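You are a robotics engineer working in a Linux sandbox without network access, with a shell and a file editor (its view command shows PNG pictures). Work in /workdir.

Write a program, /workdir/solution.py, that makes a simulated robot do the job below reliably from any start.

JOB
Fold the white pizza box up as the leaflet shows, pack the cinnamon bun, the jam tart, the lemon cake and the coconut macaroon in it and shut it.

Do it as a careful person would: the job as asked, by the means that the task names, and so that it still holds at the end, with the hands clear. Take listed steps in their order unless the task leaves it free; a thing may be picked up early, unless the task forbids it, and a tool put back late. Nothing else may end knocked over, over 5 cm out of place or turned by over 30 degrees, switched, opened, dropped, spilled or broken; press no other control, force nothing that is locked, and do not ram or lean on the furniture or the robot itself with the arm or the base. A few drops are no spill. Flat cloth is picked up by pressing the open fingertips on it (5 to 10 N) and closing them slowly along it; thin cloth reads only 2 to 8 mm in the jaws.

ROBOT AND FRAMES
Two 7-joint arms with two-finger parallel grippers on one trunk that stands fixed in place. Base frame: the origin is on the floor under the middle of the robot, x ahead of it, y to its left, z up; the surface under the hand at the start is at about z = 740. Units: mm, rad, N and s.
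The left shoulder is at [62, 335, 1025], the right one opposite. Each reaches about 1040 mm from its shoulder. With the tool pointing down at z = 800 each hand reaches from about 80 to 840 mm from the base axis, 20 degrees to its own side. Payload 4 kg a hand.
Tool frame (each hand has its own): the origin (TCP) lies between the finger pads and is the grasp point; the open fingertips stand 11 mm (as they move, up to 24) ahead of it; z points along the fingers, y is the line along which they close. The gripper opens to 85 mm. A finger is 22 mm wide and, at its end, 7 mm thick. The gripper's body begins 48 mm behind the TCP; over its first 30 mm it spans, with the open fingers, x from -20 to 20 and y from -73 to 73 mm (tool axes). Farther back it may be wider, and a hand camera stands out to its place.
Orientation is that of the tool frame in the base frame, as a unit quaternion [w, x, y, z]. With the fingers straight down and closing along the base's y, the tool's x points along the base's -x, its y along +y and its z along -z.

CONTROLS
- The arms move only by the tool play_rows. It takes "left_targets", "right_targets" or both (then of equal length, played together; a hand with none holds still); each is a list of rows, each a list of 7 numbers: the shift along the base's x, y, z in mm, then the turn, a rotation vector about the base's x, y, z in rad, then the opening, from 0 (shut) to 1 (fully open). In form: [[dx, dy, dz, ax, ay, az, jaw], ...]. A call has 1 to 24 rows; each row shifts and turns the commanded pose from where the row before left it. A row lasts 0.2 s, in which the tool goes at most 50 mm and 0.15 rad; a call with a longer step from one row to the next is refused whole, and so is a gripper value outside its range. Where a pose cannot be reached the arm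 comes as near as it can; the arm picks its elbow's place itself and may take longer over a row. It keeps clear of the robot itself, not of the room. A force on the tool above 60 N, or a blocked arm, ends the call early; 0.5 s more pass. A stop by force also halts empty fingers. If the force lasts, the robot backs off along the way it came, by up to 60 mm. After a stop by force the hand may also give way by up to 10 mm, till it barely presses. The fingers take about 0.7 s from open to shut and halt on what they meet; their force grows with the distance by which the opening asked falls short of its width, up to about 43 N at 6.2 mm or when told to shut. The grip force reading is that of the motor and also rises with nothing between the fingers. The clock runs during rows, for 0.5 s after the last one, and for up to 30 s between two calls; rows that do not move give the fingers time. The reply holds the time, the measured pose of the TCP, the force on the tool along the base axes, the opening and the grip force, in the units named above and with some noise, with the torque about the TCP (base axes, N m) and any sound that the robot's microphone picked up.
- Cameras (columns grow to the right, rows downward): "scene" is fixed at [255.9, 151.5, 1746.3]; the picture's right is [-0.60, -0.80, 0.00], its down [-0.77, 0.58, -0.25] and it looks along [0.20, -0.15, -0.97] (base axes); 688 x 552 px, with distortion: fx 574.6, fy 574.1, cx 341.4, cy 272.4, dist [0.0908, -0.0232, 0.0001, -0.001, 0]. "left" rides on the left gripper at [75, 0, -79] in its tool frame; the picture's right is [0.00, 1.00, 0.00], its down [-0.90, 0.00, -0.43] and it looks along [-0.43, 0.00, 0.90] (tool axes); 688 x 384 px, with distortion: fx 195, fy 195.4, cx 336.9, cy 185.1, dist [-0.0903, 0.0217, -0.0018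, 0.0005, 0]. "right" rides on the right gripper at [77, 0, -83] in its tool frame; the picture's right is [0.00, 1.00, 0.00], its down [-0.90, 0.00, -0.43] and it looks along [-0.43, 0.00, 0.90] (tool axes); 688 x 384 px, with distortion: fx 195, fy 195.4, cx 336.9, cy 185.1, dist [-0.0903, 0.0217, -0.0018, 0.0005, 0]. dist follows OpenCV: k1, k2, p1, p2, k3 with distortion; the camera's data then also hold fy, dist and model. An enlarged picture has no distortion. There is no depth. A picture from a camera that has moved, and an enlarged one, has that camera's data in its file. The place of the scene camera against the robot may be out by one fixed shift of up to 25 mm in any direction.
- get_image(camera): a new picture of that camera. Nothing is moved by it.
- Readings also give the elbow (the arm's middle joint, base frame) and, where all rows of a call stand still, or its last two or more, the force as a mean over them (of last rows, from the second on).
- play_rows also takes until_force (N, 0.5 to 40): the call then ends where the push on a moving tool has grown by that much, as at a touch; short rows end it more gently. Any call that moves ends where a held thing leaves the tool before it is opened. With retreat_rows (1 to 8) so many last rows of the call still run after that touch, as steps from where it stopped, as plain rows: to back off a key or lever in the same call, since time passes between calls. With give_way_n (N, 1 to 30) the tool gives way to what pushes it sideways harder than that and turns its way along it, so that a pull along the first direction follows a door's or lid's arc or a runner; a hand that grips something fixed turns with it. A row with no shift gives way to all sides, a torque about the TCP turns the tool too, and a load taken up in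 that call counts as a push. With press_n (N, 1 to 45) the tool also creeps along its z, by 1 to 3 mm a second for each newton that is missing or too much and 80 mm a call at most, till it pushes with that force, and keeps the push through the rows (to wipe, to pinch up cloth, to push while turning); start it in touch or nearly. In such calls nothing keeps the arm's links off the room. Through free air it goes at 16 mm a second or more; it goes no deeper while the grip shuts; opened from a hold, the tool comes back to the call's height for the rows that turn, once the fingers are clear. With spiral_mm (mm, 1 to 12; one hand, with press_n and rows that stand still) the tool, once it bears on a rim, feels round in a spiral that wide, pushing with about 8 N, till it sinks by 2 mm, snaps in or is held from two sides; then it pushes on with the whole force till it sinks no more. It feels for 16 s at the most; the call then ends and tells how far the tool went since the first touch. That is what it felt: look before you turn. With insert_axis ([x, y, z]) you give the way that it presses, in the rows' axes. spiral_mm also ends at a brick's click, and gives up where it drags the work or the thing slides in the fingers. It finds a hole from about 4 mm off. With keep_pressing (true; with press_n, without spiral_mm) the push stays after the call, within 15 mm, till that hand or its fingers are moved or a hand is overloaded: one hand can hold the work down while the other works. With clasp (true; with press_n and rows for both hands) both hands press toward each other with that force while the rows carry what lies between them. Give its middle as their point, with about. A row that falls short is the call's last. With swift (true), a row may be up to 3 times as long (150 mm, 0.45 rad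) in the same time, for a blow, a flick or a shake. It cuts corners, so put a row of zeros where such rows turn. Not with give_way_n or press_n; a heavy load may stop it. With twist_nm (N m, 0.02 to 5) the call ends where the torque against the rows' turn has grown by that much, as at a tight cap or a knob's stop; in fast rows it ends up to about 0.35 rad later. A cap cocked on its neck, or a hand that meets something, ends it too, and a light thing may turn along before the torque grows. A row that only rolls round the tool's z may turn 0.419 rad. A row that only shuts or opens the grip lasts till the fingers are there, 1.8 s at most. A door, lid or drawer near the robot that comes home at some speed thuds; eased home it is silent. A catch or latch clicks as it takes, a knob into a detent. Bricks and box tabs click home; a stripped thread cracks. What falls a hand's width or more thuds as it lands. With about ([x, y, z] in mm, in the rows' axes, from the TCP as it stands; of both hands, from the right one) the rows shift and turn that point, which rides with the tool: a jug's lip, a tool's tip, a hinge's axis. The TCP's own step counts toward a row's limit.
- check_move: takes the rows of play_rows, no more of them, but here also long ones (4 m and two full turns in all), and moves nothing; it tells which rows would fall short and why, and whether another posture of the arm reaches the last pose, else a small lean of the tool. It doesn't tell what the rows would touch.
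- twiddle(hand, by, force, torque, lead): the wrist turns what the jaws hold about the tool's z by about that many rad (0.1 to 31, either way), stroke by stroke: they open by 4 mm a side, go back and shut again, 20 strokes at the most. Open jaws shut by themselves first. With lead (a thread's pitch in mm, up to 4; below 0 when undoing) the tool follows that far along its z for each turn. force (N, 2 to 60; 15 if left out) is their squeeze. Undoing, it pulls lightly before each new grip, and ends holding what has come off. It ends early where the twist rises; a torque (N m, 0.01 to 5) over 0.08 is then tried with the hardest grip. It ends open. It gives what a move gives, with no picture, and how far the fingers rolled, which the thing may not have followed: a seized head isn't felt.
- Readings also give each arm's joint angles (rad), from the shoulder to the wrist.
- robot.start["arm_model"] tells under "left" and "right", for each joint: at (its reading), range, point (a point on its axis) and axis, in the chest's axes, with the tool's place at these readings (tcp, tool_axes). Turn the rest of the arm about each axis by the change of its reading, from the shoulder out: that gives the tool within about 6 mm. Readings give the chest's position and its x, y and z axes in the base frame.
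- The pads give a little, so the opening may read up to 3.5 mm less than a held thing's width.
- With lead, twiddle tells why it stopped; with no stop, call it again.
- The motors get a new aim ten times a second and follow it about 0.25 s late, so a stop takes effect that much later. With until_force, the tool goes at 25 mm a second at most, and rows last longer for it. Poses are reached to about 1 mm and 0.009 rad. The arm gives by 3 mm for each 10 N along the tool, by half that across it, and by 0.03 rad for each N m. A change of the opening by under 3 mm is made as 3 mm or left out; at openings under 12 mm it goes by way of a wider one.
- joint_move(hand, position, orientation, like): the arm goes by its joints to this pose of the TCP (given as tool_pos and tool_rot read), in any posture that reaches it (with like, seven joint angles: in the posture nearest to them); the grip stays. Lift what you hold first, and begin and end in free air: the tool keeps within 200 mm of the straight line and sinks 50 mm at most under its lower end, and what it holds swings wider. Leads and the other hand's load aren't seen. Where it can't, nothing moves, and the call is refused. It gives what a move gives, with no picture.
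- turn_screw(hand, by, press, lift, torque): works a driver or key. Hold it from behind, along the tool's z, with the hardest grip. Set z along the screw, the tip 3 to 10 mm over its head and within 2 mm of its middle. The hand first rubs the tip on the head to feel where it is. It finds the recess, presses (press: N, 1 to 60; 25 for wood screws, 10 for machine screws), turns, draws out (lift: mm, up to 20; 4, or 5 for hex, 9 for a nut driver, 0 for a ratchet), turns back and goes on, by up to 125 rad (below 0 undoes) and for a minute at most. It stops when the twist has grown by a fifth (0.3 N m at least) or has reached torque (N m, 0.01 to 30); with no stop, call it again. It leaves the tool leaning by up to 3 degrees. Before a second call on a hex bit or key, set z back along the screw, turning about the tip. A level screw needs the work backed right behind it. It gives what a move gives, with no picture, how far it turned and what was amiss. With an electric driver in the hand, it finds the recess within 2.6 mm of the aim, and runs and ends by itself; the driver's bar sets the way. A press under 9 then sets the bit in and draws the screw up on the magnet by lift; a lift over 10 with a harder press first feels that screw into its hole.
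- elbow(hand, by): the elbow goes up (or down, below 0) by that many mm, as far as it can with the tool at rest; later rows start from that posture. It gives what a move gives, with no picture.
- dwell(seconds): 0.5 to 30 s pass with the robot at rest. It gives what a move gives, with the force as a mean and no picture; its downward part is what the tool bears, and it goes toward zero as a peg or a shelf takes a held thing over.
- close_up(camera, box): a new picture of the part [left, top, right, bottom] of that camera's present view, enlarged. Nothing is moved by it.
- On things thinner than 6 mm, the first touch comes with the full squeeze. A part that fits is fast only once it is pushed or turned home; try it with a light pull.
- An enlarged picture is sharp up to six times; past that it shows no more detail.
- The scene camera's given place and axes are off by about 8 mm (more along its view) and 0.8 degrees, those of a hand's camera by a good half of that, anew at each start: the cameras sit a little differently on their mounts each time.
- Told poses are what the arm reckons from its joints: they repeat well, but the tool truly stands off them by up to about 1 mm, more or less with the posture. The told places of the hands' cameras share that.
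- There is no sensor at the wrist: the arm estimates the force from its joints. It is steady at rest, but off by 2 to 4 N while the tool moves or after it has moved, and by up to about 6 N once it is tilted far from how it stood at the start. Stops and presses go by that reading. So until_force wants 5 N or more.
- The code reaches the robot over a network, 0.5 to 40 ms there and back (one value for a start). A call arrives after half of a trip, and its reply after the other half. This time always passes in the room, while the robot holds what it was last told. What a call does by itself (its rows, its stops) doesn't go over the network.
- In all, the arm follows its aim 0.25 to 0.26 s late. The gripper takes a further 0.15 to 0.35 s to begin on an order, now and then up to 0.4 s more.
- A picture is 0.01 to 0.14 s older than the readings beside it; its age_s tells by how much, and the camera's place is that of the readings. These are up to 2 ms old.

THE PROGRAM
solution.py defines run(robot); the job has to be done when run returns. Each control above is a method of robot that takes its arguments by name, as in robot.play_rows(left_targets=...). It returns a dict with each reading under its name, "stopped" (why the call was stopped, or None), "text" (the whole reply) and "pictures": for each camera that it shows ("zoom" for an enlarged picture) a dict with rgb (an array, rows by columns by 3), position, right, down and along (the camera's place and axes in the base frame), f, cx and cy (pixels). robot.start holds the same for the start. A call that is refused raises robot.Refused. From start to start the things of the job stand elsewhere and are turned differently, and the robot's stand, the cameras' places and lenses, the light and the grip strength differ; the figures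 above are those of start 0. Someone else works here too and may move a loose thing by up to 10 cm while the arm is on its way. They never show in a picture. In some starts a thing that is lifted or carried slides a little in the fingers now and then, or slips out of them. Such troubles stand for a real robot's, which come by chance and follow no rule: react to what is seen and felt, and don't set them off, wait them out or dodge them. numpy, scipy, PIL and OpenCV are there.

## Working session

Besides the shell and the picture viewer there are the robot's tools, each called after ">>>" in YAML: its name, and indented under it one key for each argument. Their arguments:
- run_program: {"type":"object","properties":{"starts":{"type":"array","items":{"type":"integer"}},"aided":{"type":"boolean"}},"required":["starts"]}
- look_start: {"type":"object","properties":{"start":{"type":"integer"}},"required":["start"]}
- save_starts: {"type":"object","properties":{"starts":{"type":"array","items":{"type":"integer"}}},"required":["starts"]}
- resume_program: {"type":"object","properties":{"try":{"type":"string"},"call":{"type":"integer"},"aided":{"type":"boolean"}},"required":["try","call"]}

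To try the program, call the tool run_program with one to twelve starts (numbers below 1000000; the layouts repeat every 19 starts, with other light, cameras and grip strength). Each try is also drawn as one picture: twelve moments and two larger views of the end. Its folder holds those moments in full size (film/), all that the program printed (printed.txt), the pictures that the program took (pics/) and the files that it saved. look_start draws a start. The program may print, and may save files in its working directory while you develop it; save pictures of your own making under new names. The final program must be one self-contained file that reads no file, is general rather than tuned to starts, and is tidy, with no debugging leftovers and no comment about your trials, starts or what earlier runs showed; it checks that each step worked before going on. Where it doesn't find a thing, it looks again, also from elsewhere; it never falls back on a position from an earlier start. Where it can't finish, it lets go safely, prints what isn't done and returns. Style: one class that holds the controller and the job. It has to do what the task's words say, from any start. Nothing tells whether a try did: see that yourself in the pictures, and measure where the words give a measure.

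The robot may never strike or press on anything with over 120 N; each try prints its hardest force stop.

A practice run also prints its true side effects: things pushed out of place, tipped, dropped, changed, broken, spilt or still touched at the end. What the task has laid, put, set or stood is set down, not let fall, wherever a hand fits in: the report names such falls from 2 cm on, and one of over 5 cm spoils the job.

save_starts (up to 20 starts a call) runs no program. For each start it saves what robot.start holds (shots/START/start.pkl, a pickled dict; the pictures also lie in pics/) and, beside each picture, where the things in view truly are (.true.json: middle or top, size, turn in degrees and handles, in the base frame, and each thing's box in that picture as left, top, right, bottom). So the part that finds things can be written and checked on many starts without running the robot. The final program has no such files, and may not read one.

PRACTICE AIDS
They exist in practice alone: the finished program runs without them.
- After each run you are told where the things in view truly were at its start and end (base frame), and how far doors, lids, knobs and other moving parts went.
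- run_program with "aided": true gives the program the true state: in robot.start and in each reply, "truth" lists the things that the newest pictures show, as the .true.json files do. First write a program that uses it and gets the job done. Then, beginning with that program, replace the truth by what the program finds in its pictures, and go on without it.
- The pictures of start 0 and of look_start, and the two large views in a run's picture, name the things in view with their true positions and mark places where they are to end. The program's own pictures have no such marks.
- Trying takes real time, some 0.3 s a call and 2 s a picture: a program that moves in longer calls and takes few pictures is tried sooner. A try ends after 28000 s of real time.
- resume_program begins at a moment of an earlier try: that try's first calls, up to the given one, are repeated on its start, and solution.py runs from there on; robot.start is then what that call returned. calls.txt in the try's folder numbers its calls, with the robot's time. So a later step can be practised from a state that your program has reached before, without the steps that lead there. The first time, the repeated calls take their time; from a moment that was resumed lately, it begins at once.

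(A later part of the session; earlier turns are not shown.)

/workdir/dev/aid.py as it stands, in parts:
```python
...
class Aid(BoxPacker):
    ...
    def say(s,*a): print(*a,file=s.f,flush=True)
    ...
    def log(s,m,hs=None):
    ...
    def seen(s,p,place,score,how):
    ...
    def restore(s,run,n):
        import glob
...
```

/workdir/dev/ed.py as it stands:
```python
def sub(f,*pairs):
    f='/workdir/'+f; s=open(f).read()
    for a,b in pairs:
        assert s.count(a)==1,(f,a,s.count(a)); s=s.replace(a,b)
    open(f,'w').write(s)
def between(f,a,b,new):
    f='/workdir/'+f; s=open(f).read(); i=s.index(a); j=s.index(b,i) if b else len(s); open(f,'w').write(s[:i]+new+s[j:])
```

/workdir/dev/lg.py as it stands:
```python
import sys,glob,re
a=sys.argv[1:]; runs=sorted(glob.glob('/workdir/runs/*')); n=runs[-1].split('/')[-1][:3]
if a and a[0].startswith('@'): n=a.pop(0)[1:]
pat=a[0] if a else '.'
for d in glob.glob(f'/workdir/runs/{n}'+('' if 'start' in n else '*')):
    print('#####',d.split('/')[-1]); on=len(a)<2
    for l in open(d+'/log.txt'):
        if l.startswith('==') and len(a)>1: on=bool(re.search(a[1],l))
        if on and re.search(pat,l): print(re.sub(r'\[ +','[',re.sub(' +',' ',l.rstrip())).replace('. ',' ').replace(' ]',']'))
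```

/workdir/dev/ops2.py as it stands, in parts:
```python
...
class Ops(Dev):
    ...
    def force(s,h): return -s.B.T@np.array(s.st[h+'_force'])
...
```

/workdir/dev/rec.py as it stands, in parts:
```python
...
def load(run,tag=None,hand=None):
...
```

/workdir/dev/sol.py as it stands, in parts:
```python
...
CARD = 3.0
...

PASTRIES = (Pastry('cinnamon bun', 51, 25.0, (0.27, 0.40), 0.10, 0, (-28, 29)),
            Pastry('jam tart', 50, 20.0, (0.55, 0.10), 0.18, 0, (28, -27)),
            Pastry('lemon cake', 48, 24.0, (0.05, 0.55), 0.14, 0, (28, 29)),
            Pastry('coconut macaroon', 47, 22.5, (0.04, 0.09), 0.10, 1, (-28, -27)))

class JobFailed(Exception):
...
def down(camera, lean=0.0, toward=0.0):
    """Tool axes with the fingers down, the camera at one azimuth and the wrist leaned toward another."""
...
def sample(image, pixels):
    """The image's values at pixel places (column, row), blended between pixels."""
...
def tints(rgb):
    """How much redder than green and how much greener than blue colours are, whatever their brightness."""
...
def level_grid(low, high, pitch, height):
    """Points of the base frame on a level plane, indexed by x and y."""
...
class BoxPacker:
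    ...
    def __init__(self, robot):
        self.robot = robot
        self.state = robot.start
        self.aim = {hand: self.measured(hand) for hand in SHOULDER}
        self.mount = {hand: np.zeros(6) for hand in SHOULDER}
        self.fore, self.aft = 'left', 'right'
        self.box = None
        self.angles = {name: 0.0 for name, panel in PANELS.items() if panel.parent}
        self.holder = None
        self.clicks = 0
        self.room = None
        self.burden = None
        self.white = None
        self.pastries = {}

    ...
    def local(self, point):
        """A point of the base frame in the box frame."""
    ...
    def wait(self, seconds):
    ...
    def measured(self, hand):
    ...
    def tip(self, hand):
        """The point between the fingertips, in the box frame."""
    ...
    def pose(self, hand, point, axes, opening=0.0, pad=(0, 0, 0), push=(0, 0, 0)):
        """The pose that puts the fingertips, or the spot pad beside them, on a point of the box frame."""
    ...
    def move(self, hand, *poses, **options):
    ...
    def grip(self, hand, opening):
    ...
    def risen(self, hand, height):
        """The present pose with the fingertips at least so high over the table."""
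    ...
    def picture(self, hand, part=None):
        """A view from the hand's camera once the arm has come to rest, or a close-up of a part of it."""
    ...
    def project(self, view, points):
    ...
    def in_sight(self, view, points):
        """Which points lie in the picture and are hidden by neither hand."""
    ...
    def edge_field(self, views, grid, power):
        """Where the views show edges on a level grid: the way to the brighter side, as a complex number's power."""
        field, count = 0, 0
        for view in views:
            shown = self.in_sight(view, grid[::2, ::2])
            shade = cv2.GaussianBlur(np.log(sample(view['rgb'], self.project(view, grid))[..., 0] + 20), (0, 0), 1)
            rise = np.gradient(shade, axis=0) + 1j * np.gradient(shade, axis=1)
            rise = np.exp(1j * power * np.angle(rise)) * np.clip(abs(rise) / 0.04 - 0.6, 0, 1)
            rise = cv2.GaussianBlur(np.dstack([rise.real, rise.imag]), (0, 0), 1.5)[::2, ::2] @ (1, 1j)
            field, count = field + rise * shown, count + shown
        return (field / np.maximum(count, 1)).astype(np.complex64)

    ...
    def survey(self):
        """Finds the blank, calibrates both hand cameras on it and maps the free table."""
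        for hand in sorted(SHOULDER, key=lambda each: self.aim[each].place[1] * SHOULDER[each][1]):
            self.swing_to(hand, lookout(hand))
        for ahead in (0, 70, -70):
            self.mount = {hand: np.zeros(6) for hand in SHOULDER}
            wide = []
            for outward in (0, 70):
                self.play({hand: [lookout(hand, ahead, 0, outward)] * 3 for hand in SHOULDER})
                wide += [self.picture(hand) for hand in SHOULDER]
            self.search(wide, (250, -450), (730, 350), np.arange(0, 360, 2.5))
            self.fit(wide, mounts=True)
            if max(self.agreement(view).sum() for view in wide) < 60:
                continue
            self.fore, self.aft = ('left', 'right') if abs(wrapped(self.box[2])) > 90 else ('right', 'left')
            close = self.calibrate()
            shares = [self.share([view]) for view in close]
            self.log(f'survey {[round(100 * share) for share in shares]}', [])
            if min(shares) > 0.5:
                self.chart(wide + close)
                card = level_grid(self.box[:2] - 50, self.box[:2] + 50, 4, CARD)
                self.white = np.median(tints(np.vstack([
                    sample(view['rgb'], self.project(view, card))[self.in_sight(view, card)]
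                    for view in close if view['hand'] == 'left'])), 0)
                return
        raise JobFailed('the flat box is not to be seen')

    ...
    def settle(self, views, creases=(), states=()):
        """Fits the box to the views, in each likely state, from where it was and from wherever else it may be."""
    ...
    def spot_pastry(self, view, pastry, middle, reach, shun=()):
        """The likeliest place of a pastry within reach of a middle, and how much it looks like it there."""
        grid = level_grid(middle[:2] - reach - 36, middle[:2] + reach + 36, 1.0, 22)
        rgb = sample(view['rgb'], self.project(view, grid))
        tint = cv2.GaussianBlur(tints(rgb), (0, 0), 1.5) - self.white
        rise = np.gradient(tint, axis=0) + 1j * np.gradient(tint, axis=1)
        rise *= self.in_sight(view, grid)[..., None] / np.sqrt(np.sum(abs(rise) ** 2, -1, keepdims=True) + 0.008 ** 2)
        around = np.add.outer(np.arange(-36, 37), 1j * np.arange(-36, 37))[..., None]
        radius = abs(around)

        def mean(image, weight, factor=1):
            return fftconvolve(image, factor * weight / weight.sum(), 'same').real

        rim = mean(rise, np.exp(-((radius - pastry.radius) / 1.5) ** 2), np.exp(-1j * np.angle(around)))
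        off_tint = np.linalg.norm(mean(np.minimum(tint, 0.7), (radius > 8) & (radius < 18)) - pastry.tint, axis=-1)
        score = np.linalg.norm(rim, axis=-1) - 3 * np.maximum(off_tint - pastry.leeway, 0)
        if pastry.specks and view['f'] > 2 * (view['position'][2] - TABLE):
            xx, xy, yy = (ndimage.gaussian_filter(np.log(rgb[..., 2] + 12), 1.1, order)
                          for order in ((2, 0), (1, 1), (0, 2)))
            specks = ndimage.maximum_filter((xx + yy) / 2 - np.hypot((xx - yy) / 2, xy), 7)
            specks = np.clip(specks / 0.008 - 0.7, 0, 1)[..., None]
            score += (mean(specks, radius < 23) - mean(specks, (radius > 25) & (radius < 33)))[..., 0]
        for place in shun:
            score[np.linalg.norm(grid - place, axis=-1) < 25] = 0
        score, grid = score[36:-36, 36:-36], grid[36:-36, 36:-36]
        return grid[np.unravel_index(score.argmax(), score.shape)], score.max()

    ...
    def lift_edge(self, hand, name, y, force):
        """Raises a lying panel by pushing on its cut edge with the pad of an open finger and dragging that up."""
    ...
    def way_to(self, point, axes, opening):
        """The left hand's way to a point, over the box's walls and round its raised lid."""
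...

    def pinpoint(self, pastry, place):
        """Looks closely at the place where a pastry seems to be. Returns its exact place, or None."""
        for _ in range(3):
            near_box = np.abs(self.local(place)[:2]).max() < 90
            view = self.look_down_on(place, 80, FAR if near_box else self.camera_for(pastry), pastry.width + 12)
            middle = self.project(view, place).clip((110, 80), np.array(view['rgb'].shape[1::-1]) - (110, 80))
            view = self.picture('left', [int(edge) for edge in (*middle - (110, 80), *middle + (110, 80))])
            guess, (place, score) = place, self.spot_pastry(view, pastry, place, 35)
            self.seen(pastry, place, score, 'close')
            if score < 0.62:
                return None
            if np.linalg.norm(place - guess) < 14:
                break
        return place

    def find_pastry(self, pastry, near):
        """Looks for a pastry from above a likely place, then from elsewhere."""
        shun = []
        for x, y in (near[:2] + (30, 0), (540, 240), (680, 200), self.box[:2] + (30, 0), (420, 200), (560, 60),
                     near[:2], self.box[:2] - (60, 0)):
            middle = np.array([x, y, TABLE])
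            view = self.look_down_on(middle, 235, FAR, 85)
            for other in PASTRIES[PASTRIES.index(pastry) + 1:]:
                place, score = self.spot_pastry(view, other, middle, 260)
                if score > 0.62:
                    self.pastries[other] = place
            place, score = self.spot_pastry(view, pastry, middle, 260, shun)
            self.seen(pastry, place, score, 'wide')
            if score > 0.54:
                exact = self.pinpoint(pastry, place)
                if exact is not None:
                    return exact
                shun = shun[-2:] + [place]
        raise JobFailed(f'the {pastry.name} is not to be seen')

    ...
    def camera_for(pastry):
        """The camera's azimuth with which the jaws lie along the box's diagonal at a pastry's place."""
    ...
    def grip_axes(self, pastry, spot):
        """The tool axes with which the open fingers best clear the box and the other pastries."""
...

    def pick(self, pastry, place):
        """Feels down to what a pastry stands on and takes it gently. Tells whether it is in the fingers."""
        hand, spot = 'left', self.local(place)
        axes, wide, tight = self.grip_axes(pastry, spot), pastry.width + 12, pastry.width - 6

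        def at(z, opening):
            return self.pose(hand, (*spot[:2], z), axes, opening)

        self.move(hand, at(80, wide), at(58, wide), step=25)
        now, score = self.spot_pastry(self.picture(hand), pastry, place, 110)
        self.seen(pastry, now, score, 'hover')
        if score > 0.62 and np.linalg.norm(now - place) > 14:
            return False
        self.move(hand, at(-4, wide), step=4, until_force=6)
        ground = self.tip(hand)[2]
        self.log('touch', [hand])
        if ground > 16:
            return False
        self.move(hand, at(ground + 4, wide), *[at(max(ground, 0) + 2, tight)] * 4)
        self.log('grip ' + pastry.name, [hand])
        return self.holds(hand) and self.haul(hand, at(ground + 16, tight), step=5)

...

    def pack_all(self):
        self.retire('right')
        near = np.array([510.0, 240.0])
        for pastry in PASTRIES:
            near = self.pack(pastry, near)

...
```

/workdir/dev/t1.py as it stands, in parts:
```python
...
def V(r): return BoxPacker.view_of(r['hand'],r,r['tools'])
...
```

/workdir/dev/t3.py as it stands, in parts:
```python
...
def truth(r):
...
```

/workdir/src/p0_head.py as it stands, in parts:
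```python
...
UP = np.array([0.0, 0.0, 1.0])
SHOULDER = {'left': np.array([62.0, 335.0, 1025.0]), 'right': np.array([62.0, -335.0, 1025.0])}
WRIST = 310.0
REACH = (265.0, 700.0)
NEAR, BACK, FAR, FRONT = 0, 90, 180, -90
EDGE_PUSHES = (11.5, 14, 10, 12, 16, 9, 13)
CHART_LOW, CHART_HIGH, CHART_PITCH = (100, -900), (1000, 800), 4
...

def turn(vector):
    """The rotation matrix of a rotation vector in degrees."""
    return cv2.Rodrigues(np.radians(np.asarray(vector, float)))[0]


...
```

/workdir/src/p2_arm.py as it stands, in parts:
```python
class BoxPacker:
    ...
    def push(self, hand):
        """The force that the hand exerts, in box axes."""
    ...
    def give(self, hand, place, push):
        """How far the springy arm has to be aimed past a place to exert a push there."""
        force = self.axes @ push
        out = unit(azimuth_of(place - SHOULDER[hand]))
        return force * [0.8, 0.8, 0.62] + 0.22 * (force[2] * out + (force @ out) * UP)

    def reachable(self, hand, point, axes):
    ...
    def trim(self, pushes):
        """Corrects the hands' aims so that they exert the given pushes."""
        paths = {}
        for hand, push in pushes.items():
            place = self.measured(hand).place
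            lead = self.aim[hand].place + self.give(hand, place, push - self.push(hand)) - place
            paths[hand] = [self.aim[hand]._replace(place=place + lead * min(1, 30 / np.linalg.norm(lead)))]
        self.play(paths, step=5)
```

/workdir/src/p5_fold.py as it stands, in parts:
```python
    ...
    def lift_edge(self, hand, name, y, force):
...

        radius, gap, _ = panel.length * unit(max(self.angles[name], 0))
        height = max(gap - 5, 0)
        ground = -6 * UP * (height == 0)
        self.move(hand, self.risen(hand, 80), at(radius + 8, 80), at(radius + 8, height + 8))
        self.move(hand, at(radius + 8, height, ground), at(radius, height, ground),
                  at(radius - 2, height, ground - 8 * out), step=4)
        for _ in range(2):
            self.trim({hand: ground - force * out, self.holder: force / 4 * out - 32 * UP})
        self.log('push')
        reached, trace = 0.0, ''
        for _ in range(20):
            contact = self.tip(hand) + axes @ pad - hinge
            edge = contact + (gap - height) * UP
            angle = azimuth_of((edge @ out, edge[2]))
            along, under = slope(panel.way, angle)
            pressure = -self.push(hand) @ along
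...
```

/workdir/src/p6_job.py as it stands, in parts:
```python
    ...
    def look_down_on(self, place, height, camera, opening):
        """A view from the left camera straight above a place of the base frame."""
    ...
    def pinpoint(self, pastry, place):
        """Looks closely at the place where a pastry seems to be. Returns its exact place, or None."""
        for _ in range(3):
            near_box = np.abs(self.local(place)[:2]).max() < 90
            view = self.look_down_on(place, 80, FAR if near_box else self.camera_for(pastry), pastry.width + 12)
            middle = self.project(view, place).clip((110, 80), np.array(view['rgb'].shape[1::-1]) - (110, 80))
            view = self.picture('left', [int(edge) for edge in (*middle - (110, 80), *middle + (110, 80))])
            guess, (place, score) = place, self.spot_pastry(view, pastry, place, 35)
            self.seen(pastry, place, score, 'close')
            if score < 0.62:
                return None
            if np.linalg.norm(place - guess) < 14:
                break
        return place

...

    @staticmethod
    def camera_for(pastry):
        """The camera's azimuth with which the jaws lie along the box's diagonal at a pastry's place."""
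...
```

View /workdir/pics/s.png

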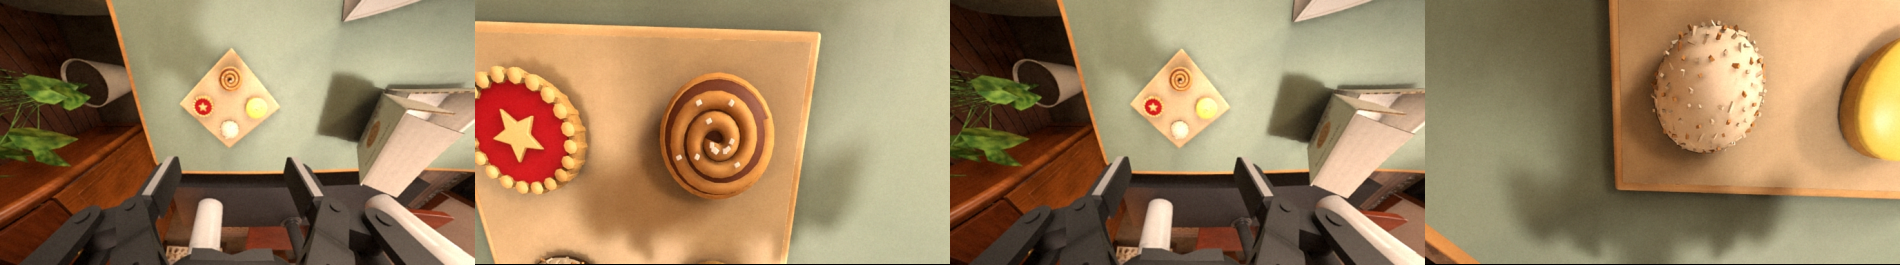

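```bash
cd /workdir/dev; cat > t14.py <<'E'
from t3 import *
import os
def views(pat='04[0-9]_*'):
    for d in sorted(glob.glob('/workdir/runs/'+pat)):
        for f in sorted(glob.glob(d+'/r_*_l.pkl')):
            r=pickle.load(open(f,'rb'))
            if not any(k in r['tag'] for k in('pack','pinpoint','find_pastry')) or 'T' not in r or 'self' not in r: continue
            r['rgb']=cv2.imdecode(r['png'],1); r['run']=d.split('/')[-1]; s=truth(r); s.white=r['self']['white']; yield r,s,V(r)
if __name__=='__main__':
    rows=[]
    for r,s,v in views():
        if 'set_down' in r['tag']: continue
        for k,p in enumerate(PASTRIES):
            if p.name not in r['self']['fresh']: continue
            c=np.array(r['T'][p.name]['centre']); g=level_grid(c[:2]-36,c[:2]+36.5,1.,22); rad=np.linalg.norm(g[...,:2]-c[:2],axis=-1); sh=s.in_sight(v,g)
            if sh[rad<30].mean()<.9: continue
            rgb=sample(v['rgb'],s.project(v,g)); t=tints(rgb); inbox=np.abs(s.local(c)[:2]).max()<78; ring=(rad>28)&(rad<36)&sh; core=(rad>8)&(rad<18)
            if inbox and np.linalg.norm((v['position']-c)[:2])>60: continue
            L=np.log(rgb[...,0]+12)
            rows.append((k,inbox,v['f']>300,*s.white,*t[core].mean(0),*t[ring].mean(0),L[core].mean()-L[ring].mean(),np.log(rgb[...,1]+12)[core].std(),int(r['run'].split('start')[1])))
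    A=np.array(rows); np.save('tints.npy',A)
    for inbox in(0,1):
        for k in range(4):
            B=A[(A[:,0]==k)&(A[:,1]==inbox)]; f=lambda x:f'{x.mean(0)}±{x.std(0)} {x.min(0)}..{x.max(0)}'
            print(inbox,k,len(B),'\n  glob',f(B[:,5:7]-B[:,3:5]),'\n  ring',f(B[:,5:7]-B[:,7:9]),'\n  lum,tex',f(B[:,9:11]))
        B=A[A[:,1]==inbox]; print(' ring-white',f(B[:,7:9]-B[:,3:5]))
    for st in np.unique(A[:,11]): B=A[(A[:,11]==st)&(A[:,1]==0)]; print(int(st),B[0,3:5],B[:,7:9].mean(0),end='; ')
E
cat ../src/p[0-6]*.py > sol.py; python3 t14.py
```

```text
0 0 81 
  glob [0.32 0.46]±[0.05 0.05] [0.24 0.37]..[0.48 0.59] 
  ring [0.18 0.23]±[0.02 0.02] [0.1  0.17]..[0.22 0.3 ] 
  lum,tex [-0.08  0.23]±[0.09 0.07] [-0.33  0.08]..[0.08 0.4 ]
0 1 114 
  glob [1.12 0.01]±[0.24 0.1 ] [ 0.27 -0.17]..[1.52 0.32] 
  ring [ 0.98 -0.22]±[0.22 0.08] [ 0.18 -0.44]..[1.34 0.02] 
  lum,tex [-0.11  0.46]±[0.14 0.12] [-0.51  0.25]..[0.15 0.8 ]
0 2 135 
  glob [0.12 0.68]±[0.06 0.11] [0.   0.11]..[0.24 0.85] 
  ring [-0.03  0.43]±[0.05 0.1 ] [-0.21  0.  ]..[0.05 0.55] 
  lum,tex [0.25 0.1 ]±[0.11 0.06] [-0.12  0.  ]..[0.45 0.26]
0 3 205 
  glob [0.1  0.16]±[0.04 0.05] [0.02 0.05]..[0.23 0.28] 
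  ring [-0.04 -0.08]±[0.03 0.03] [-0.19 -0.17]..[0.04 0.01] 
  lum,tex [0.16 0.16]±[0.12 0.07] [-0.18  0.03]..[0.48 0.44]
 ring-white [0.14 0.24]±[0.04 0.05] [0.04 0.11]..[0.31 0.41]
1 0 64 
  glob [0.35 0.5 ]±[0.04 0.05] [0.27 0.41]..[0.43 0.58] 
  ring [0.27 0.39]±[0.01 0.04] [0.24 0.31]..[0.3  0.46] 
  lum,tex [0.14 0.27]±[0.08 0.05] [-0.1   0.16]..[0.32 0.4 ]
1 1 70 
  glob [1.18 0.03]±[0.14 0.05] [ 0.81 -0.08]..[1.45 0.13] 
  ring [ 1.11 -0.07]±[0.14 0.04] [ 0.77 -0.15]..[1.35 0.01] 
  lum,tex [-0.05  0.37]±[0.06 0.19] [-0.18  0.18]..[0.08 0.83]
1 2 28 
  glob [0.18 0.77]±[0.02 0.04] [0.15 0.69]..[0.23 0.84] 
  ring [0.05 0.59]±[0.01 0.02] [0.03 0.57]..[0.07 0.62] 
  lum,tex [0.54 0.14]±[0.06 0.02] [0.4  0.11]..[0.63 0.21]
1 3 28 
  glob [0.15 0.21]±[0.02 0.04] [0.11 0.14]..[0.19 0.26] 
  ring [0.01 0.05]±[0.02 0.03] [-0.02 -0.  ]..[0.05 0.1 ] 
  lum,tex [0.4  0.22]±[0.07 0.05] [0.26 0.14]..[0.57 0.35]
 ring-white [0.1  0.12]±[0.04 0.05] [0.02 0.03]..[0.2  0.22]
1 [0.05 0.05] [0.17 0.26]; 3 [0.04 0.06] [0.12 0.22]; 8 [0. 0.] [0.15 0.28]; 12 [0.04 0.08] [0.17 0.32]; 14 [0.02 0.05] [0.18 0.29]; 15 [0.02 0.06] [0.17 0.31]; 16 [0.02 0.04] [0.17 0.28]; 18 [0.   0.07] [0.23 0.34]; 38 [0.04 0.09] [0.19 0.35]; 40 [0.06 0.09] [0.17 0.29]; 43 [0.05 0.05] [0.21 0.3 ]; 44 [0.04 0.03] [0.19 0.29]; 49 [0.02 0.04] [0.18 0.3 ]; 
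```

```bash
cd /workdir && python3 - <<'E'
import sys; sys.path.insert(0,'dev')
from ed import *
sub('src/p4_look.py',("""                card = level_grid(self.box[:2] - 50, self.box[:2] + 50, 4, CARD)
                self.white = np.median(tints(np.vstack([
                    sample(view['rgb'], self.project(view, card))[self.in_sight(view, card)]
                    for view in close if view['hand'] == 'left'])), 0)
""",""),("(0, 0), 1.5) - self.white","(0, 0), 1.5)"),
("""        off_tint = np.linalg.norm(mean(np.minimum(tint, 0.7), (radius > 8) & (radius < 18)) - pastry.tint, axis=-1)
""","""        own = mean(np.minimum(tint, 0.75), (radius > 8) & (radius < 18))
        beside = np.maximum(mean(np.minimum(tint, 0.45), (radius > 28) & (radius < 36)), PALEST_BOARD)
        off_tint = np.linalg.norm(own - beside - pastry.tint, axis=-1)
"""))
sub('src/p2_arm.py',("        self.white = None\n",""))
sub('src/p0_head.py',("(0.27, 0.40), 0.10","(0.20, 0.26), 0.10"),("(0.55, 0.10), 0.18","(0.47, -0.20), 0.18"),("(0.05, 0.55), 0.14","(0.0, 0.42), 0.14"),("(0.04, 0.09), 0.10","(-0.03, -0.05), 0.09"),
("PASTRIES = (","PALEST_BOARD = (0.14, 0.23)\nPASTRIES = ("))
sub('dev/t14.py',("; s.white=r['self']['white']","; s.white=r['self'].get('white',np.zeros(2))"))
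E
cat > dev/t15.py <<'E'
from t14 import *
import collections
S=collections.defaultdict(list)
for r,s,v in views(*sys.argv[1:]):
    if 'set_down' in r['tag']: continue
    kind='close' if v['f']>300 else 'wide' if v['position'][2]>1030 else 'hover' if 'pick' in r['tag'] else None
    if not kind: continue
    for p in PASTRIES:
        if p.name not in r['T']: continue
        c=np.array(r['T'][p.name]['centre']); inbox=np.abs(s.local(c)[:2]).max()<78; fresh=p.name in r['self']['fresh']
        mid=np.array(r['tools']['left'][0]) if kind=='hover' else np.array(v['position']); reach={'close':35,'wide':260,'hover':110}[kind]
        there=fresh and np.abs((c-mid)[:2]).max()<reach-3 and s.in_sight(v,c[None])[0]
        pl,sc=s.spot_pastry(v,p,mid,reach); e=np.linalg.norm((pl-c)[:2])
        if e<10: S[kind,p.name[:3],'true',int(inbox)].append((sc,r['run'],r['n'])); S[kind,p.name[:3],'err',0].append((e,r['run'],r['n']))
        else:
            S[kind,p.name[:3],'miss' if there else 'false',int(inbox and there)].append((sc,r['run'],r['n']))
for k in sorted(S):
    a=sorted(S[k],reverse=k[2]!='true'); print(*k,len(a),'med %.2f'%a[len(a)//2][0],*[f'{x:.2f}@{u[1:3]}_{u[9:]}:{n}' for x,u,n in a[:3]])
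E
cat src/p[0-6]*.py > dev/sol.py; cd dev; time python3 t15.py
```

```text
close cin err 0 36 med 0.90 3.24@42_14:438 2.06@42_15:407 1.84@42_14:384
close cin false 0 95 med 0.10 0.65@42_15:431 0.63@42_14:410 0.63@45_14:460
close cin true 0 20 med 0.96 0.90@45_18:437 0.91@45_18:442 0.94@45_43:394
close cin true 1 16 med 0.94 0.76@45_38:390 0.78@45_14:432 0.79@42_14:384
close coc err 0 35 med 1.39 4.11@45_49:472 3.80@45_40:466 3.64@40_12:422
close coc false 0 96 med 0.40 0.78@42_3:361 0.63@45_40:409 0.61@42_14:448
close coc true 0 21 med 1.10 1.00@45_8:458 1.00@42_1:454 1.04@45_49:472
close coc true 1 14 med 1.05 0.88@45_44:490 0.90@42_3:432 0.96@45_38:451
close jam err 0 28 med 0.73 2.45@45_43:425 2.33@42_14:405 2.10@42_15:426
close jam false 0 103 med -0.42 -0.01@45_49:486 -0.10@42_3:432 -0.12@45_8:481
close jam true 0 14 med 0.86 0.84@42_15:412 0.85@45_8:418 0.85@42_14:389
close jam true 1 14 med 0.93 0.81@45_43:439 0.84@45_40:442 0.86@45_14:455
close lem err 0 29 med 1.04 2.62@42_15:431 2.42@40_12:399 2.40@42_15:445
close lem false 0 102 med -0.12 0.61@45_44:418 0.59@42_14:438 0.59@45_38:390
close lem true 0 15 med 0.98 0.95@42_3:399 0.96@45_43:444 0.96@45_44:444
close lem true 1 14 med 0.99 0.98@45_38:432 0.98@45_14:474 0.98@42_3:413
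hover cin err 0 19 med 2.01 5.53@45_49:417 3.22@42_15:393 2.58@45_8:401
hover cin false 0 48 med 0.23 0.63@40_12:380 0.60@42_15:433 0.59@42_12:389
hover cin true 0 18 med 0.95 0.91@42_3:363 0.94@40_12:361 0.94@42_14:372
hover cin true 1 1 med 0.98 0.98@45_49:417
hover coc err 0 37 med 3.40 9.10@42_16:469 8.71@45_43:396 8.67@45_43:408
hover coc false 0 11 med 0.38 0.60@45_49:417 0.49@45_8:401 0.44@45_49:436
hover coc miss 0 19 med 0.47 0.71@42_15:433 0.60@45_38:439 0.59@45_43:465
hover coc true 0 37 med 0.59 0.36@45_40:430 0.39@40_12:361 0.40@42_12:370
hover jam err 0 31 med 2.60 7.43@42_16:397 6.36@42_14:372 5.98@45_14:420
hover jam false 0 36 med -0.40 -0.14@45_8:441 -0.25@45_38:418 -0.26@45_43:446
hover jam true 0 31 med 0.98 0.09@42_14:372 0.10@45_14:420 0.51@42_16:397
hover lem err 0 36 med 1.43 8.60@42_12:410 3.55@42_3:382 3.10@45_43:408
hover lem false 0 29 med -0.20 0.57@42_15:393 0.53@45_49:417 0.52@45_49:394
hover lem miss 0 2 med 0.50 0.53@42_1:399 0.50@42_1:388
hover lem true 0 36 med 0.94 0.43@45_43:427 0.52@42_1:418 0.52@42_12:410
wide cin err 0 45 med 3.83 9.34@45_38:413 9.28@45_38:392 9.27@45_49:469
wide cin false 0 39 med 0.50 0.57@42_14:407 0.57@40_12:396 0.56@42_14:386
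wide cin true 0 24 med 0.95 0.67@45_18:448 0.76@45_18:453 0.78@45_18:444
wide cin true 1 21 med 0.98 0.85@45_49:469 0.96@45_8:455 0.97@45_8:436
wide coc err 0 71 med 2.11 7.11@45_38:413 5.15@45_18:434 4.70@42_3:358
wide coc false 0 7 med 0.56 0.59@45_49:412 0.58@45_18:446 0.57@42_12:365
wide coc miss 0 6 med 0.54 0.60@42_14:445 0.56@42_14:433 0.55@42_15:447
wide coc true 0 71 med 0.70 0.55@45_14:434 0.55@45_44:473 0.57@45_18:434
wide jam err 0 61 med 1.17 4.34@45_49:450 3.81@45_38:413 3.79@45_18:453
wide jam false 0 23 med -0.17 0.18@45_44:473 0.17@42_16:451 0.14@45_40:481
wide jam true 0 38 med 0.99 0.34@45_49:412 0.55@42_3:377 0.63@45_38:373
wide jam true 1 23 med 0.97 0.55@45_49:450 0.73@40_12:432 0.79@42_1:432
wide lem err 0 53 med 1.82 8.30@45_49:412 7.07@45_14:476 6.20@42_14:450
wide lem false 0 25 med 0.20 0.81@45_49:469 0.54@40_12:356 0.51@42_12:365
wide lem miss 0 5 med 0.60 0.64@45_18:439 0.63@45_18:434 0.60@45_18:455
wide lem miss 1 1 med 0.80 0.80@45_8:455
wide lem true 0 47 med 0.97 0.52@45_18:448 0.71@45_49:389 0.76@45_8:436
wide lem true 1 6 med 0.96 0.96@45_14:476 0.96@42_14:450 0.96@42_14:426
real	2m33.730s
user	2m20.953s
sys	0m13.479s
```

```bash
cd /workdir && grep -h " hover " runs/04[25]_*/log.txt | awk '{print $3,$5}' | sort | awk '{if(c[$1]++<3) printf "%s %s; ",$1,$2}'; python3 - <<'E'
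import sys; sys.path.insert(0,'dev')
from ed import *
sub('src/p6_job.py',("            if score < 0.62:\n                return None","            if score < 0.7:\n                return None"),("if score > 0.54:","if score > 0.45:"),
("        shun = []\n","        packed = [self.pastries[other] for other in PASTRIES[:PASTRIES.index(pastry)]]\n        shun = []\n"),
("middle, 260, shun)","middle, 260, packed + shun)"))
between('src/p6_job.py',"    def pick(self","    def pack_all(",'''    def carries(self, pastry):
        """Whether the left hand has the pastry. In doubt it squeezes a little more to feel it."""
        self.wait(0.5)
        if self.state['left_finger_force'] < 1.3:
            self.grip('left', pastry.width - 9)
            self.wait(1)
        return self.state['left_finger_force'] >= 1.3

    def pick(self, pastry, place):
        """Feels down to what a pastry stands on and takes it gently. Tells whether it is in the fingers."""
        hand, spot = 'left', self.local(place)
        axes, wide, tight = self.grip_axes(pastry, spot), pastry.width + 12, pastry.width - 6

        def at(z, opening):
            return self.pose(hand, (*spot[:2], z), axes, opening)

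        self.move(hand, at(80, wide), at(58, wide), step=25)
        now, score = self.spot_pastry(self.picture(hand), pastry, place, 25)
        self.seen(pastry, now, score, 'hover')
        if score < 0.35 or score > 0.6 and np.linalg.norm(now - place) > 12:
            return False
        self.move(hand, at(-4, wide), step=4, until_force=6)
        ground = self.tip(hand)[2]
        self.log('touch', [hand])
        if ground > 16:
            return False
        low = at(max(ground, 0) + 2, tight)
        self.move(hand, *[low._replace(opening=opening) for opening in (wide, tight + 9, tight + 4, tight) for _ in range(3)])
        self.log('grip ' + pastry.name, [hand])
        self.move(hand, at(ground + 10, tight), step=4)
        if self.carries(pastry):
            return True
        self.grip(hand, wide)
        return False

    def lower(self, spot, axes):
        """Lowers the left hand's pastry at a spot. Tells whether nothing was in the way."""
        def at(z):
            return self.pose('left', (*spot[:2], z), axes, self.aim['left'].opening)

        clear = self.move('left', at(70), at(24), step=10, until_force=10)
        if clear:
            self.move('left', at(CARD + 1), step=2.5, until_force=5)
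        return clear

    def set_down(self, pastry, source):
        """Carries the held pastry to its place, or else back to its source. Tells whether it got to its place."""
        hand, axes = 'left', down(self.camera_for(pastry))

        def carry_to(spot):
            self.move(hand, *self.way_to((*spot[:2], 74), axes, self.aim[hand].opening), step=25, swing=6)
            return self.carries(pastry)

        if not carry_to(pastry.place):
            return False
        self.settle([self.picture(hand)])
        arrived = self.lower(pastry.place, axes)
        if not arrived and carry_to(self.local(source)):
            self.lower(self.local(source), axes)
        self.log('placed', [hand])
        x, y, z = self.tip(hand)
        self.move(hand, *[self.pose(hand, (x, y, z + 1), axes, pastry.width + 5)] * 6)
        self.move(hand, self.risen(hand, 74), step=15)
        return arrived

    def pack(self, pastry, near):
        """Puts one pastry in its place. Returns where it was found."""
        to_come = np.array([other.place for other in PASTRIES[PASTRIES.index(pastry) + 1:]]).reshape(-1, 2)
        found, now = [], None
        for _ in range(6):
            found.append(self.find_pastry(pastry, near) if now is None else now)
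            arrived = self.pick(pastry, found[-1]) and self.set_down(pastry, found[-1])
            near, now = self.measured('left').place, None
            if arrived:
                now = self.pinpoint(pastry, self.origin + self.axes @ (*pastry.place, 22), least=0.55)
            if now is not None:
                self.pastries[pastry], spot = now, self.local(now)[:2]
                if np.abs(spot).max() < 40 and np.all(np.linalg.norm(to_come - spot, axis=1) > 49):
                    return found[0]
        raise JobFailed(f'the {pastry.name} does not get into its place')

''')
sub('src/p6_job.py',("def pinpoint(self, pastry, place):","def pinpoint(self, pastry, place, least=0.7):"),("            if score < 0.7:\n","            if score < least:\n"))
E
cat > dev/e1.py <<'E'
class D(Aid):
    def call(s,name,**k):
        r=super().call(name,**k)
        if name=='play_rows' and 'right_targets' in k:
            h='right'; a=s.aim[h]; m=s.measured(h); s.log('step',[h]); s.say('    z',np.round(s.axes.T@m.axes[:,2],3).tolist(),r['right_joint angles'],[l for l in r['text'].split('\n') if 'of its own' in l or 'joints allow' in l])
        return r
def run(robot):
    s=D(robot); s.restore('045_start45',298)
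    s.lift_edge('right',('wing',1),203,11.5)
E
cat src/p[0-6]*.py > dev/sol.py; cat dev/sol.py dev/aid.py dev/e1.py > solution.py
```

```text
cinnamon 0.67; cinnamon 0.73; cinnamon 0.75; coconut 0.24; coconut 0.32; coconut 0.41; jam 0.95; jam 0.97; jam 0.98; lemon 0.63; lemon 0.71; lemon 0.73; 
```

>>> resume_program:
  try: "045_start45"
  call: 298
  aided: true

```text
start 45: the program ran to its end; ended at 531 s after 7 calls; force stops 0; side effects: cake box lid is still touched; picture: runs/046_start45/film.png
truly, at the start (base frame, mm): white pizza box middle [369.0, -206.0, 741.0], turned -146.0 degrees; cinnamon bun middle [333.0, 201.0, 759.0], turned -98.0 degrees; white pizza box inside top [370.0, -208.0, 743.0], turned -146.0 degrees; jam tart middle [321.0, 117.0, 759.0], turned -18.0 degrees; lemon cake middle [417.0, 189.0, 760.0], turned 62.0 degrees; coconut macaroon middle [404.0, 105.0, 761.0], turned 142.0 degrees; white pizza box left lid wing middle [561.0, -331.0, 741.0], turned to 0.0 degrees (shut 90.0, open 0.0); white pizza box left back ear middle [511.0, -238.0, 741.0], turned to 0.0 degrees (shut 90.0, open 0.0); white pizza box lid middle [483.0, -379.0, 741.0], turned to 0.0 degrees (shut 90.0, open 0.0); pizza box leaflet middle [729.0, -184.0, 873.0], turned -93.0 degrees; white pizza box back wall middle [427.0, -295.0, 741.0], turned to -0.0 degrees (shut 90.0, open 0.0); white pizza box lid flap middle [537.0, -459.0, 741.0], turned to 0.0 degrees (shut 90.0, open 0.0); white pizza box left side middle [453.0, -150.0, 741.0], turned to -0.0 degrees (shut 90.0, open 0.0); white pizza box right lid wing middle [410.0, -432.0, 741.0], turned to 0.0 degrees (shut 90.0, open 0.0); white pizza box right back ear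 middle [343.0, -350.0, 741.0], turned to 0.0 degrees (shut 90.0, open 0.0); small cake board middle [369.0, 153.0, 744.0], turned 82.0 degrees
truly, at the end (base frame, mm): white pizza box middle [389.0, -228.0, 743.0], turned -165.0 degrees; cinnamon bun middle [333.0, 201.0, 759.0], turned -98.0 degrees; jam tart middle [321.0, 117.0, 759.0], turned -18.0 degrees; lemon cake middle [417.0, 189.0, 760.0], turned 62.0 degrees; coconut macaroon middle [404.0, 105.0, 761.0], turned 142.0 degrees; white pizza box right lid wing middle [356.0, -455.0, 741.0], turned to 0.0 degrees (shut 90.0, open 0.0); white pizza box back wall middle [417.0, -331.0, 741.0], turned to 0.8 degrees (shut 90.0, open 0.0); white pizza box lid middle [443.0, -428.0, 741.0], turned to 0.0 degrees (shut 90.0, open 0.0); white pizza box right back ear middle [362.0, -316.0, 766.0], turned to 91.9 degrees (shut 90.0, open 0.0); white pizza box left back ear middle [456.0, -291.0, 765.0], turned to 91.3 degrees (shut 90.0, open 0.0); white pizza box left lid wing middle [531.0, -408.0, 742.0], turned to 0.1 degrees (shut 90.0, open 0.0); white pizza box lid flap middle [465.0, -511.0, 759.0], turned to 62.2 degrees (shut 90.0, open 0.0); white pizza box right side middle [315.0, -248.0, 767.0], turned to 89.8 degrees (shut 90.0, open 0.0); white pizza box left side middle [463.0, -209.0, 767.0], turned to 91.3 degrees (shut 90.0, open 0.0); white pizza box inner wall middle [370.0, -156.0, 768.0], turned to 87.4 degrees (shut 90.0, open 0.0); white pizza box wall top middle [369.0, -153.0, 793.0], turned to 91.8 degrees (shut 90.0, open 0.0)
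truly, parts that move: white pizza box left lid wing turns from 90 (shut) to 0 (open) degrees: 0 at the start, 0 to 0.1 on the way, 0.1 at the end; white pizza box left back ear turns from 90 (shut) to 0 (open) degrees: 0 at the start, -74.9 to 159.9 on the way, 91.3 at the end; white pizza box lid turns from 90 (shut) to 0 (open) degrees: 0 at the start, -0.8 to 11 on the way, 0 at the end; white pizza box back wall turns from 90 (shut) to 0 (open) degrees: -0 at the start, -1 to 81.5 on the way, 0.8 at the end; white pizza box lid flap turns from 90 (shut) to 0 (open) degrees: 0 at the start, -1.8 to 109.8 on the way, 62.2 at the end; white pizza box left side turns from 90 (shut) to 0 (open) degrees: -0 at the start, -0 to 159.8 on the way, 91.3 at the end; white pizza box right lid wing turns from 90 (shut) to 0 (open) degrees: 0 at the start, 0 to 0.1 on the way, 0 at the end; white pizza box right back ear turns from 90 (shut) to 0 (open) degrees: 0 at the start, -39.9 to 156.9 on the way, 91.9 at the end
```

```bash
cd /workdir; python3 dev/lg.py | cut -c1-300
```

```text
##### 046_start45
299 step r[91.5 204.3 9.9] P[1 0 0] w56.4/0.0 box(0.3,-0.3,0.1 tilt1) FL62
 z [-0.154, -0.042, -0.987] [-0.778, 0.588, -0.323, 2.363, 0.288, 0.138, -1.087] ["right joints allow a turn about the tool's z of: [3.491, -5.236]"]
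300 step r[81.3 203.5 5.5] P[-8 -2 -18] w59.2/8.0 box(0.3,-0.3,0.1 tilt1)
 z [-0.147, -0.024, -0.989] [-0.689, 0.599, -0.267, 2.351, 0.271, 0.12, -1.115] ["right joints allow a turn about the tool's z of: [3.491, -5.236]"]
301 step r[71.3 205.8 8.3] P[-1 0 -2] w56.9/0.4 box(0.3,-0.3,0.1 tilt1)
 z [-0.165, -0.031, -0.986] [-0.719, 0.6, -0.304, 2.334, 0.267, 0.131, -1.105] ["left joints allow a turn about the tool's z of: [5.236, -0.873]", "right joints allow a turn about the tool's z of: [3.491, -5.236]"]
302 step r[64.6 205.5 7.9] P[-2 0 -4] w57.1/1.3 box(0.3,-0.3,0.1 tilt1)
 z [-0.163, -0.029, -0.986] [-0.696, 0.604, -0.297, 2.316, 0.258, 0.143, -1.114] ["left joints allow a turn about the tool's z of: [5.236, -0.873]", "right joints allow a turn about the tool's z of: [3.491, -5.236]"]
302 push l[1 166.5 6.2] P[2 3 -31] r[64.6 205.5 7.9] P[-2 0 -4] w57.1/1.3 box(0.3,-0.3,0.1 tilt1)
 |6 r20 N2 T-4
303 step r[96.6 204.2 18.6] P[4 -1 -1] w56.4/0.0 box(0.3,-0.3,0.1 tilt1)
 z [-0.153, -0.049, -0.987] [-0.845, 0.567, -0.384, 2.361, 0.326, 0.183, -1.108] ["left joints allow a turn about the tool's z of: [5.236, -0.873]", "right joints allow a turn about the tool's z of: [3.491, -5.236]"]
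305 see lift_edge 0.76 mv0 err(0.1,0.3,0.0)
```

```bash
cd /workdir && python3 - <<'E'
import sys; sys.path.insert(0,'dev')
from ed import *
sub('src/p2_arm.py',("""        return force * [0.8, 0.8, 0.62] + 0.22 * (force[2] * out + (force @ out) * UP)
""","""        sag = 0.3 + ((place - SHOULDER[hand]) @ out / 920) ** 2
        return at_most(force * [0.8, 0.8, sag] + 0.22 * (force[2] * out + (force @ out) * UP), LONGEST_LEAD)
"""),("lead * min(1, 30 / np.linalg.norm(lead))","at_most(lead, LONGEST_LEAD)"))
sub('src/p0_head.py',("REACH = (265.0, 700.0)\n","REACH = (265.0, 700.0)\nLONGEST_LEAD = 29.0\n"),("def turn(vector):","""def at_most(vector, length):
    return vector * length / max(np.linalg.norm(vector), length)


def turn(vector):"""))
sub('src/p5_fold.py',("""            self.trim({hand: ground - force * out,""","""            ground[2] = min(ground[2], self.push(hand)[2]) if height == 0 else self.push(hand)[2]
            self.trim({hand: ground - force * out,"""))
sub('src/p6_job.py',("""            view = self.look_down_on(place, 80, FAR if near_box else self.camera_for(pastry), pastry.width + 12)
            middle = self.project(view, place).clip((110, 80), np.array(view['rgb'].shape[1::-1]) - (110, 80))
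            view = self.picture('left', [int(edge) for edge in (*middle - (110, 80), *middle + (110, 80))])
            guess, (place, score) = place, self.spot_pastry(view, pastry, place, 35)
""","""            view = self.look_down_on(place, 80, FAR if near_box else self.camera_for(pastry), pastry.width + 12)
            guess, (place, score) = place, self.spot_pastry(self.zoomed(view, place), pastry, place, 35)
"""),("self.spot_pastry(self.picture(hand), pastry, place, 25)","self.spot_pastry(self.zoomed(self.picture(hand), place), pastry, place, 25)"),
("if score < 0.35 or score > 0.6 and np.linalg.norm(now - place) > 12:","if score < 0.45 or np.linalg.norm(now - place) > 14:"))
sub('src/p3_eye.py',("    @staticmethod\n    def view_of(",'''    def zoomed(self, view, point):
        """A close-up of the surroundings of a point in a view just taken."""
        middle = self.project(view, point).clip((110, 80), np.array(view['rgb'].shape[1::-1]) - (110, 80))
        return self.picture(view['hand'], [int(edge) for edge in (*middle - (110, 80), *middle + (110, 80))])

    @staticmethod
    def view_of('''))
E
python3 dev/lg.py @045 'BAD|NOT-OK|stopped|reach|refused|thud' | grep -v "as much as was asked" | cut -c1-170; for r in runs/045*; do echo $r $(grep -c "^ |" $r/log.txt) $(grep -c " bent " $r/log.txt) $(grep -c " ear " $r/log.txt) $(grep -c " cage " $r/log.txt) $(grep -c " press " $r/log.txt) $(grep -c " hoist " $r/log.txt) $(grep -c " tuck " $r/log.txt); done
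```

```text
##### 045_start14
 ! 251 play_rows ['stages', 'fold_front', 'roll_inner'] ['stopped in row 7 (left hand): the held thing left the tool; the commanded pose is now the measured one']
 ! 441 play_rows ['pack_all', 'pack', 'pick'] ['stopped in row 5 (left hand): the held thing left the tool; the commanded pose is now the measured one']
 ! 443 play_rows ['pack', 'pick'] ['stopped in row 1 (left hand): the held thing left the tool; the commanded pose is now the measured one']
##### 045_start45
 ! 23 play_rows ['stages', 'survey', 'calibrate'] ['left hand out of reach, approached as far as the arm can: row 3 (row 3: joint 6, 7 at its end (1 is at the shoulder); 
 ! 25 play_rows ['stages', 'survey', 'calibrate'] ['left hand out of reach, approached as far as the arm can: row 1 (row 1: joint 6, 7 at its end (1 is at the shoulder); 
 ! 27 play_rows ['stages', 'survey', 'calibrate'] ['left hand out of reach, approached as far as the arm can: row 1 (row 1: joint 6, 7 at its end (1 is at the shoulder); 
 ! 29 play_rows ['stages', 'survey', 'calibrate'] ['left hand out of reach, approached as far as the arm can: row 1 (row 1: joint 6, 7 at its end (1 is at the shoulder); 
 ! 31 play_rows ['fold_sides', 'stand_up', 'hold'] ["left hand out of reach, approached as far as the arm can: row 5 (row 5: the arm would meet the robot's body; short by
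 ! 215 play_rows ['stages', 'fold_front', 'roll_inner'] ['stopped in row 3 (left hand): the held thing left the tool; the commanded pose is now the measured one']
 ! 219 play_rows ['stages', 'fold_front', 'roll_inner'] ['stopped in row 3 (left hand): the held thing left the tool; the commanded pose is now the measured one']
##### 045_start40
 ! 200 play_rows ['fold_front', 'raise_front', 'grip'] ['stopped in row 1 (right hand): the force on the tool passed its limit at 60 N (the readings are from after the st
 ! 223 play_rows ['stages', 'fold_front', 'roll_inner'] ['stopped in row 4 (left hand): the held thing left the tool; the commanded pose is now the measured one']
242 see fold_front 0.73 mv1 FW=80 err(-0.4,0.3,0.1) FW-9 BAD
 ! 403 play_rows ['pack', 'pick', 'haul'] ['stopped in row 3 (left hand): the held thing left the tool; the commanded pose is now the measured one']
 ! 470 play_rows ['pack_all', 'pack', 'pick'] ['stopped in row 5 (left hand): the held thing left the tool; the commanded pose is now the measured one']
 ! 473 play_rows ['pack', 'pick', 'haul'] ['stopped in row 3 (left hand): the held thing left the tool; the commanded pose is now the measured one']
 ! 488 play_rows ['pack_all', 'pack', 'pick'] ['stopped in row 5 (left hand): the held thing left the tool; the commanded pose is now the measured one']
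##### 045_start44
72 see stand_up 0.86 mv0 nS=93 nBE=-2 nS=93 err(0.5,0.1,-0.1) nFE+18 nBE+36 BAD
 ! 225 play_rows ['stages', 'fold_front', 'roll_inner'] ['stopped in row 4 (left hand): the held thing left the tool; the commanded pose is now the measured one']
244 see fold_front 0.81 mv0 FW=80 err(0.6,-0.2,0.3) FW-9 BAD
 ! 428 play_rows ['pack', 'pick', 'haul'] ['stopped in row 3 (left hand): the held thing left the tool; the commanded pose is now the measured one']
 ! 453 play_rows ['pack', 'set_down', 'haul'] ['stopped in row 8 (left hand): the held thing left the tool; the commanded pose is now the measured one']
 ! 470 play_rows ['pack', 'pick', 'haul'] ['stopped in row 3 (left hand): the held thing left the tool; the commanded pose is now the measured one']
##### 045_start8
63 see stand_up 0.85 mv10 nS=100 nBE=-4 nS=100 err(-0.2,1.0,0.2) nS-36 nFE-14 nBE+2 BAD
 ! 217 play_rows ['stages', 'fold_front', 'roll_inner'] ['stopped in row 4 (left hand): the held thing left the tool; the commanded pose is now the measured one']
 ! 423 play_rows ['pack', 'pick', 'haul'] ['stopped in row 3 (left hand): the held thing left the tool; the commanded pose is now the measured one']
##### 045_start38
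232 see fold_front 0.84 mv0 FW=80 err(-1.5,-0.4,-0.2) FW-9 BAD
 ! 399 play_rows ['pack_all', 'pack', 'pick'] ['stopped in row 5 (left hand): the held thing left the tool; the commanded pose is now the measured one']
 ! 421 play_rows ['pack', 'pick', 'haul'] ['stopped in row 3 (left hand): the held thing left the tool; the commanded pose is now the measured one']
##### 045_start43
 ! 229 play_rows ['stages', 'fold_front', 'press_tabs'] ['stopped in row 4 (left hand): the held thing left the tool; the commanded pose is now the measured one']
237 see fold_front 0.74 mv3 FW=80 err(1.0,0.5,0.1) FW-10 BAD
 ! 400 play_rows ['pack', 'set_down', 'haul'] ['stopped in row 2 (left hand): the held thing left the tool; the commanded pose is now the measured one']
##### 045_start18
 ! 259 play_rows ['stages', 'fold_front', 'roll_inner'] ['stopped in row 2 (right hand): the held thing left the tool; the commanded pose is now the measured one']
##### 045_start49
248 see fold_front 0.77 mv5 FW=80 err(0.7,0.7,-0.1) FW-9 BAD
 ! 398 play_rows ['pack', 'find_pastry', 'look_down_on'] ['stopped in row 1 (left hand): the held thing left the tool; the commanded pose is now the measured one']
 ! 411 play_rows ['pack', 'find_pastry', 'look_down_on'] ['heard: thud']
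505 see shut 0.92 mv3 LID=83 BW=95 err(-0.0,6.4,0.4) LID-8 BAD
##### 045_start47
 ! 216 play_rows ['stages', 'fold_front', 'roll_inner'] ['stopped in row 4 (left hand): the held thing left the tool; the commanded pose is now the measured one']
runs/045_start14 7 6 4 1 4 3 1
runs/045_start18 10 6 4 1 4 3 0
runs/045_start38 6 5 4 1 4 3 1
runs/045_start40 7 5 5 1 2 3 1
runs/045_start43 7 6 4 1 0 3 1
runs/045_start44 7 6 4 1 2 3 1
runs/045_start45 11 3 4 1 4 2 0
runs/045_start47 11 3 4 1 2 2 0
runs/045_start49 6 6 5 1 2 3 1
runs/045_start8 7 5 4 1 5 3 1
```

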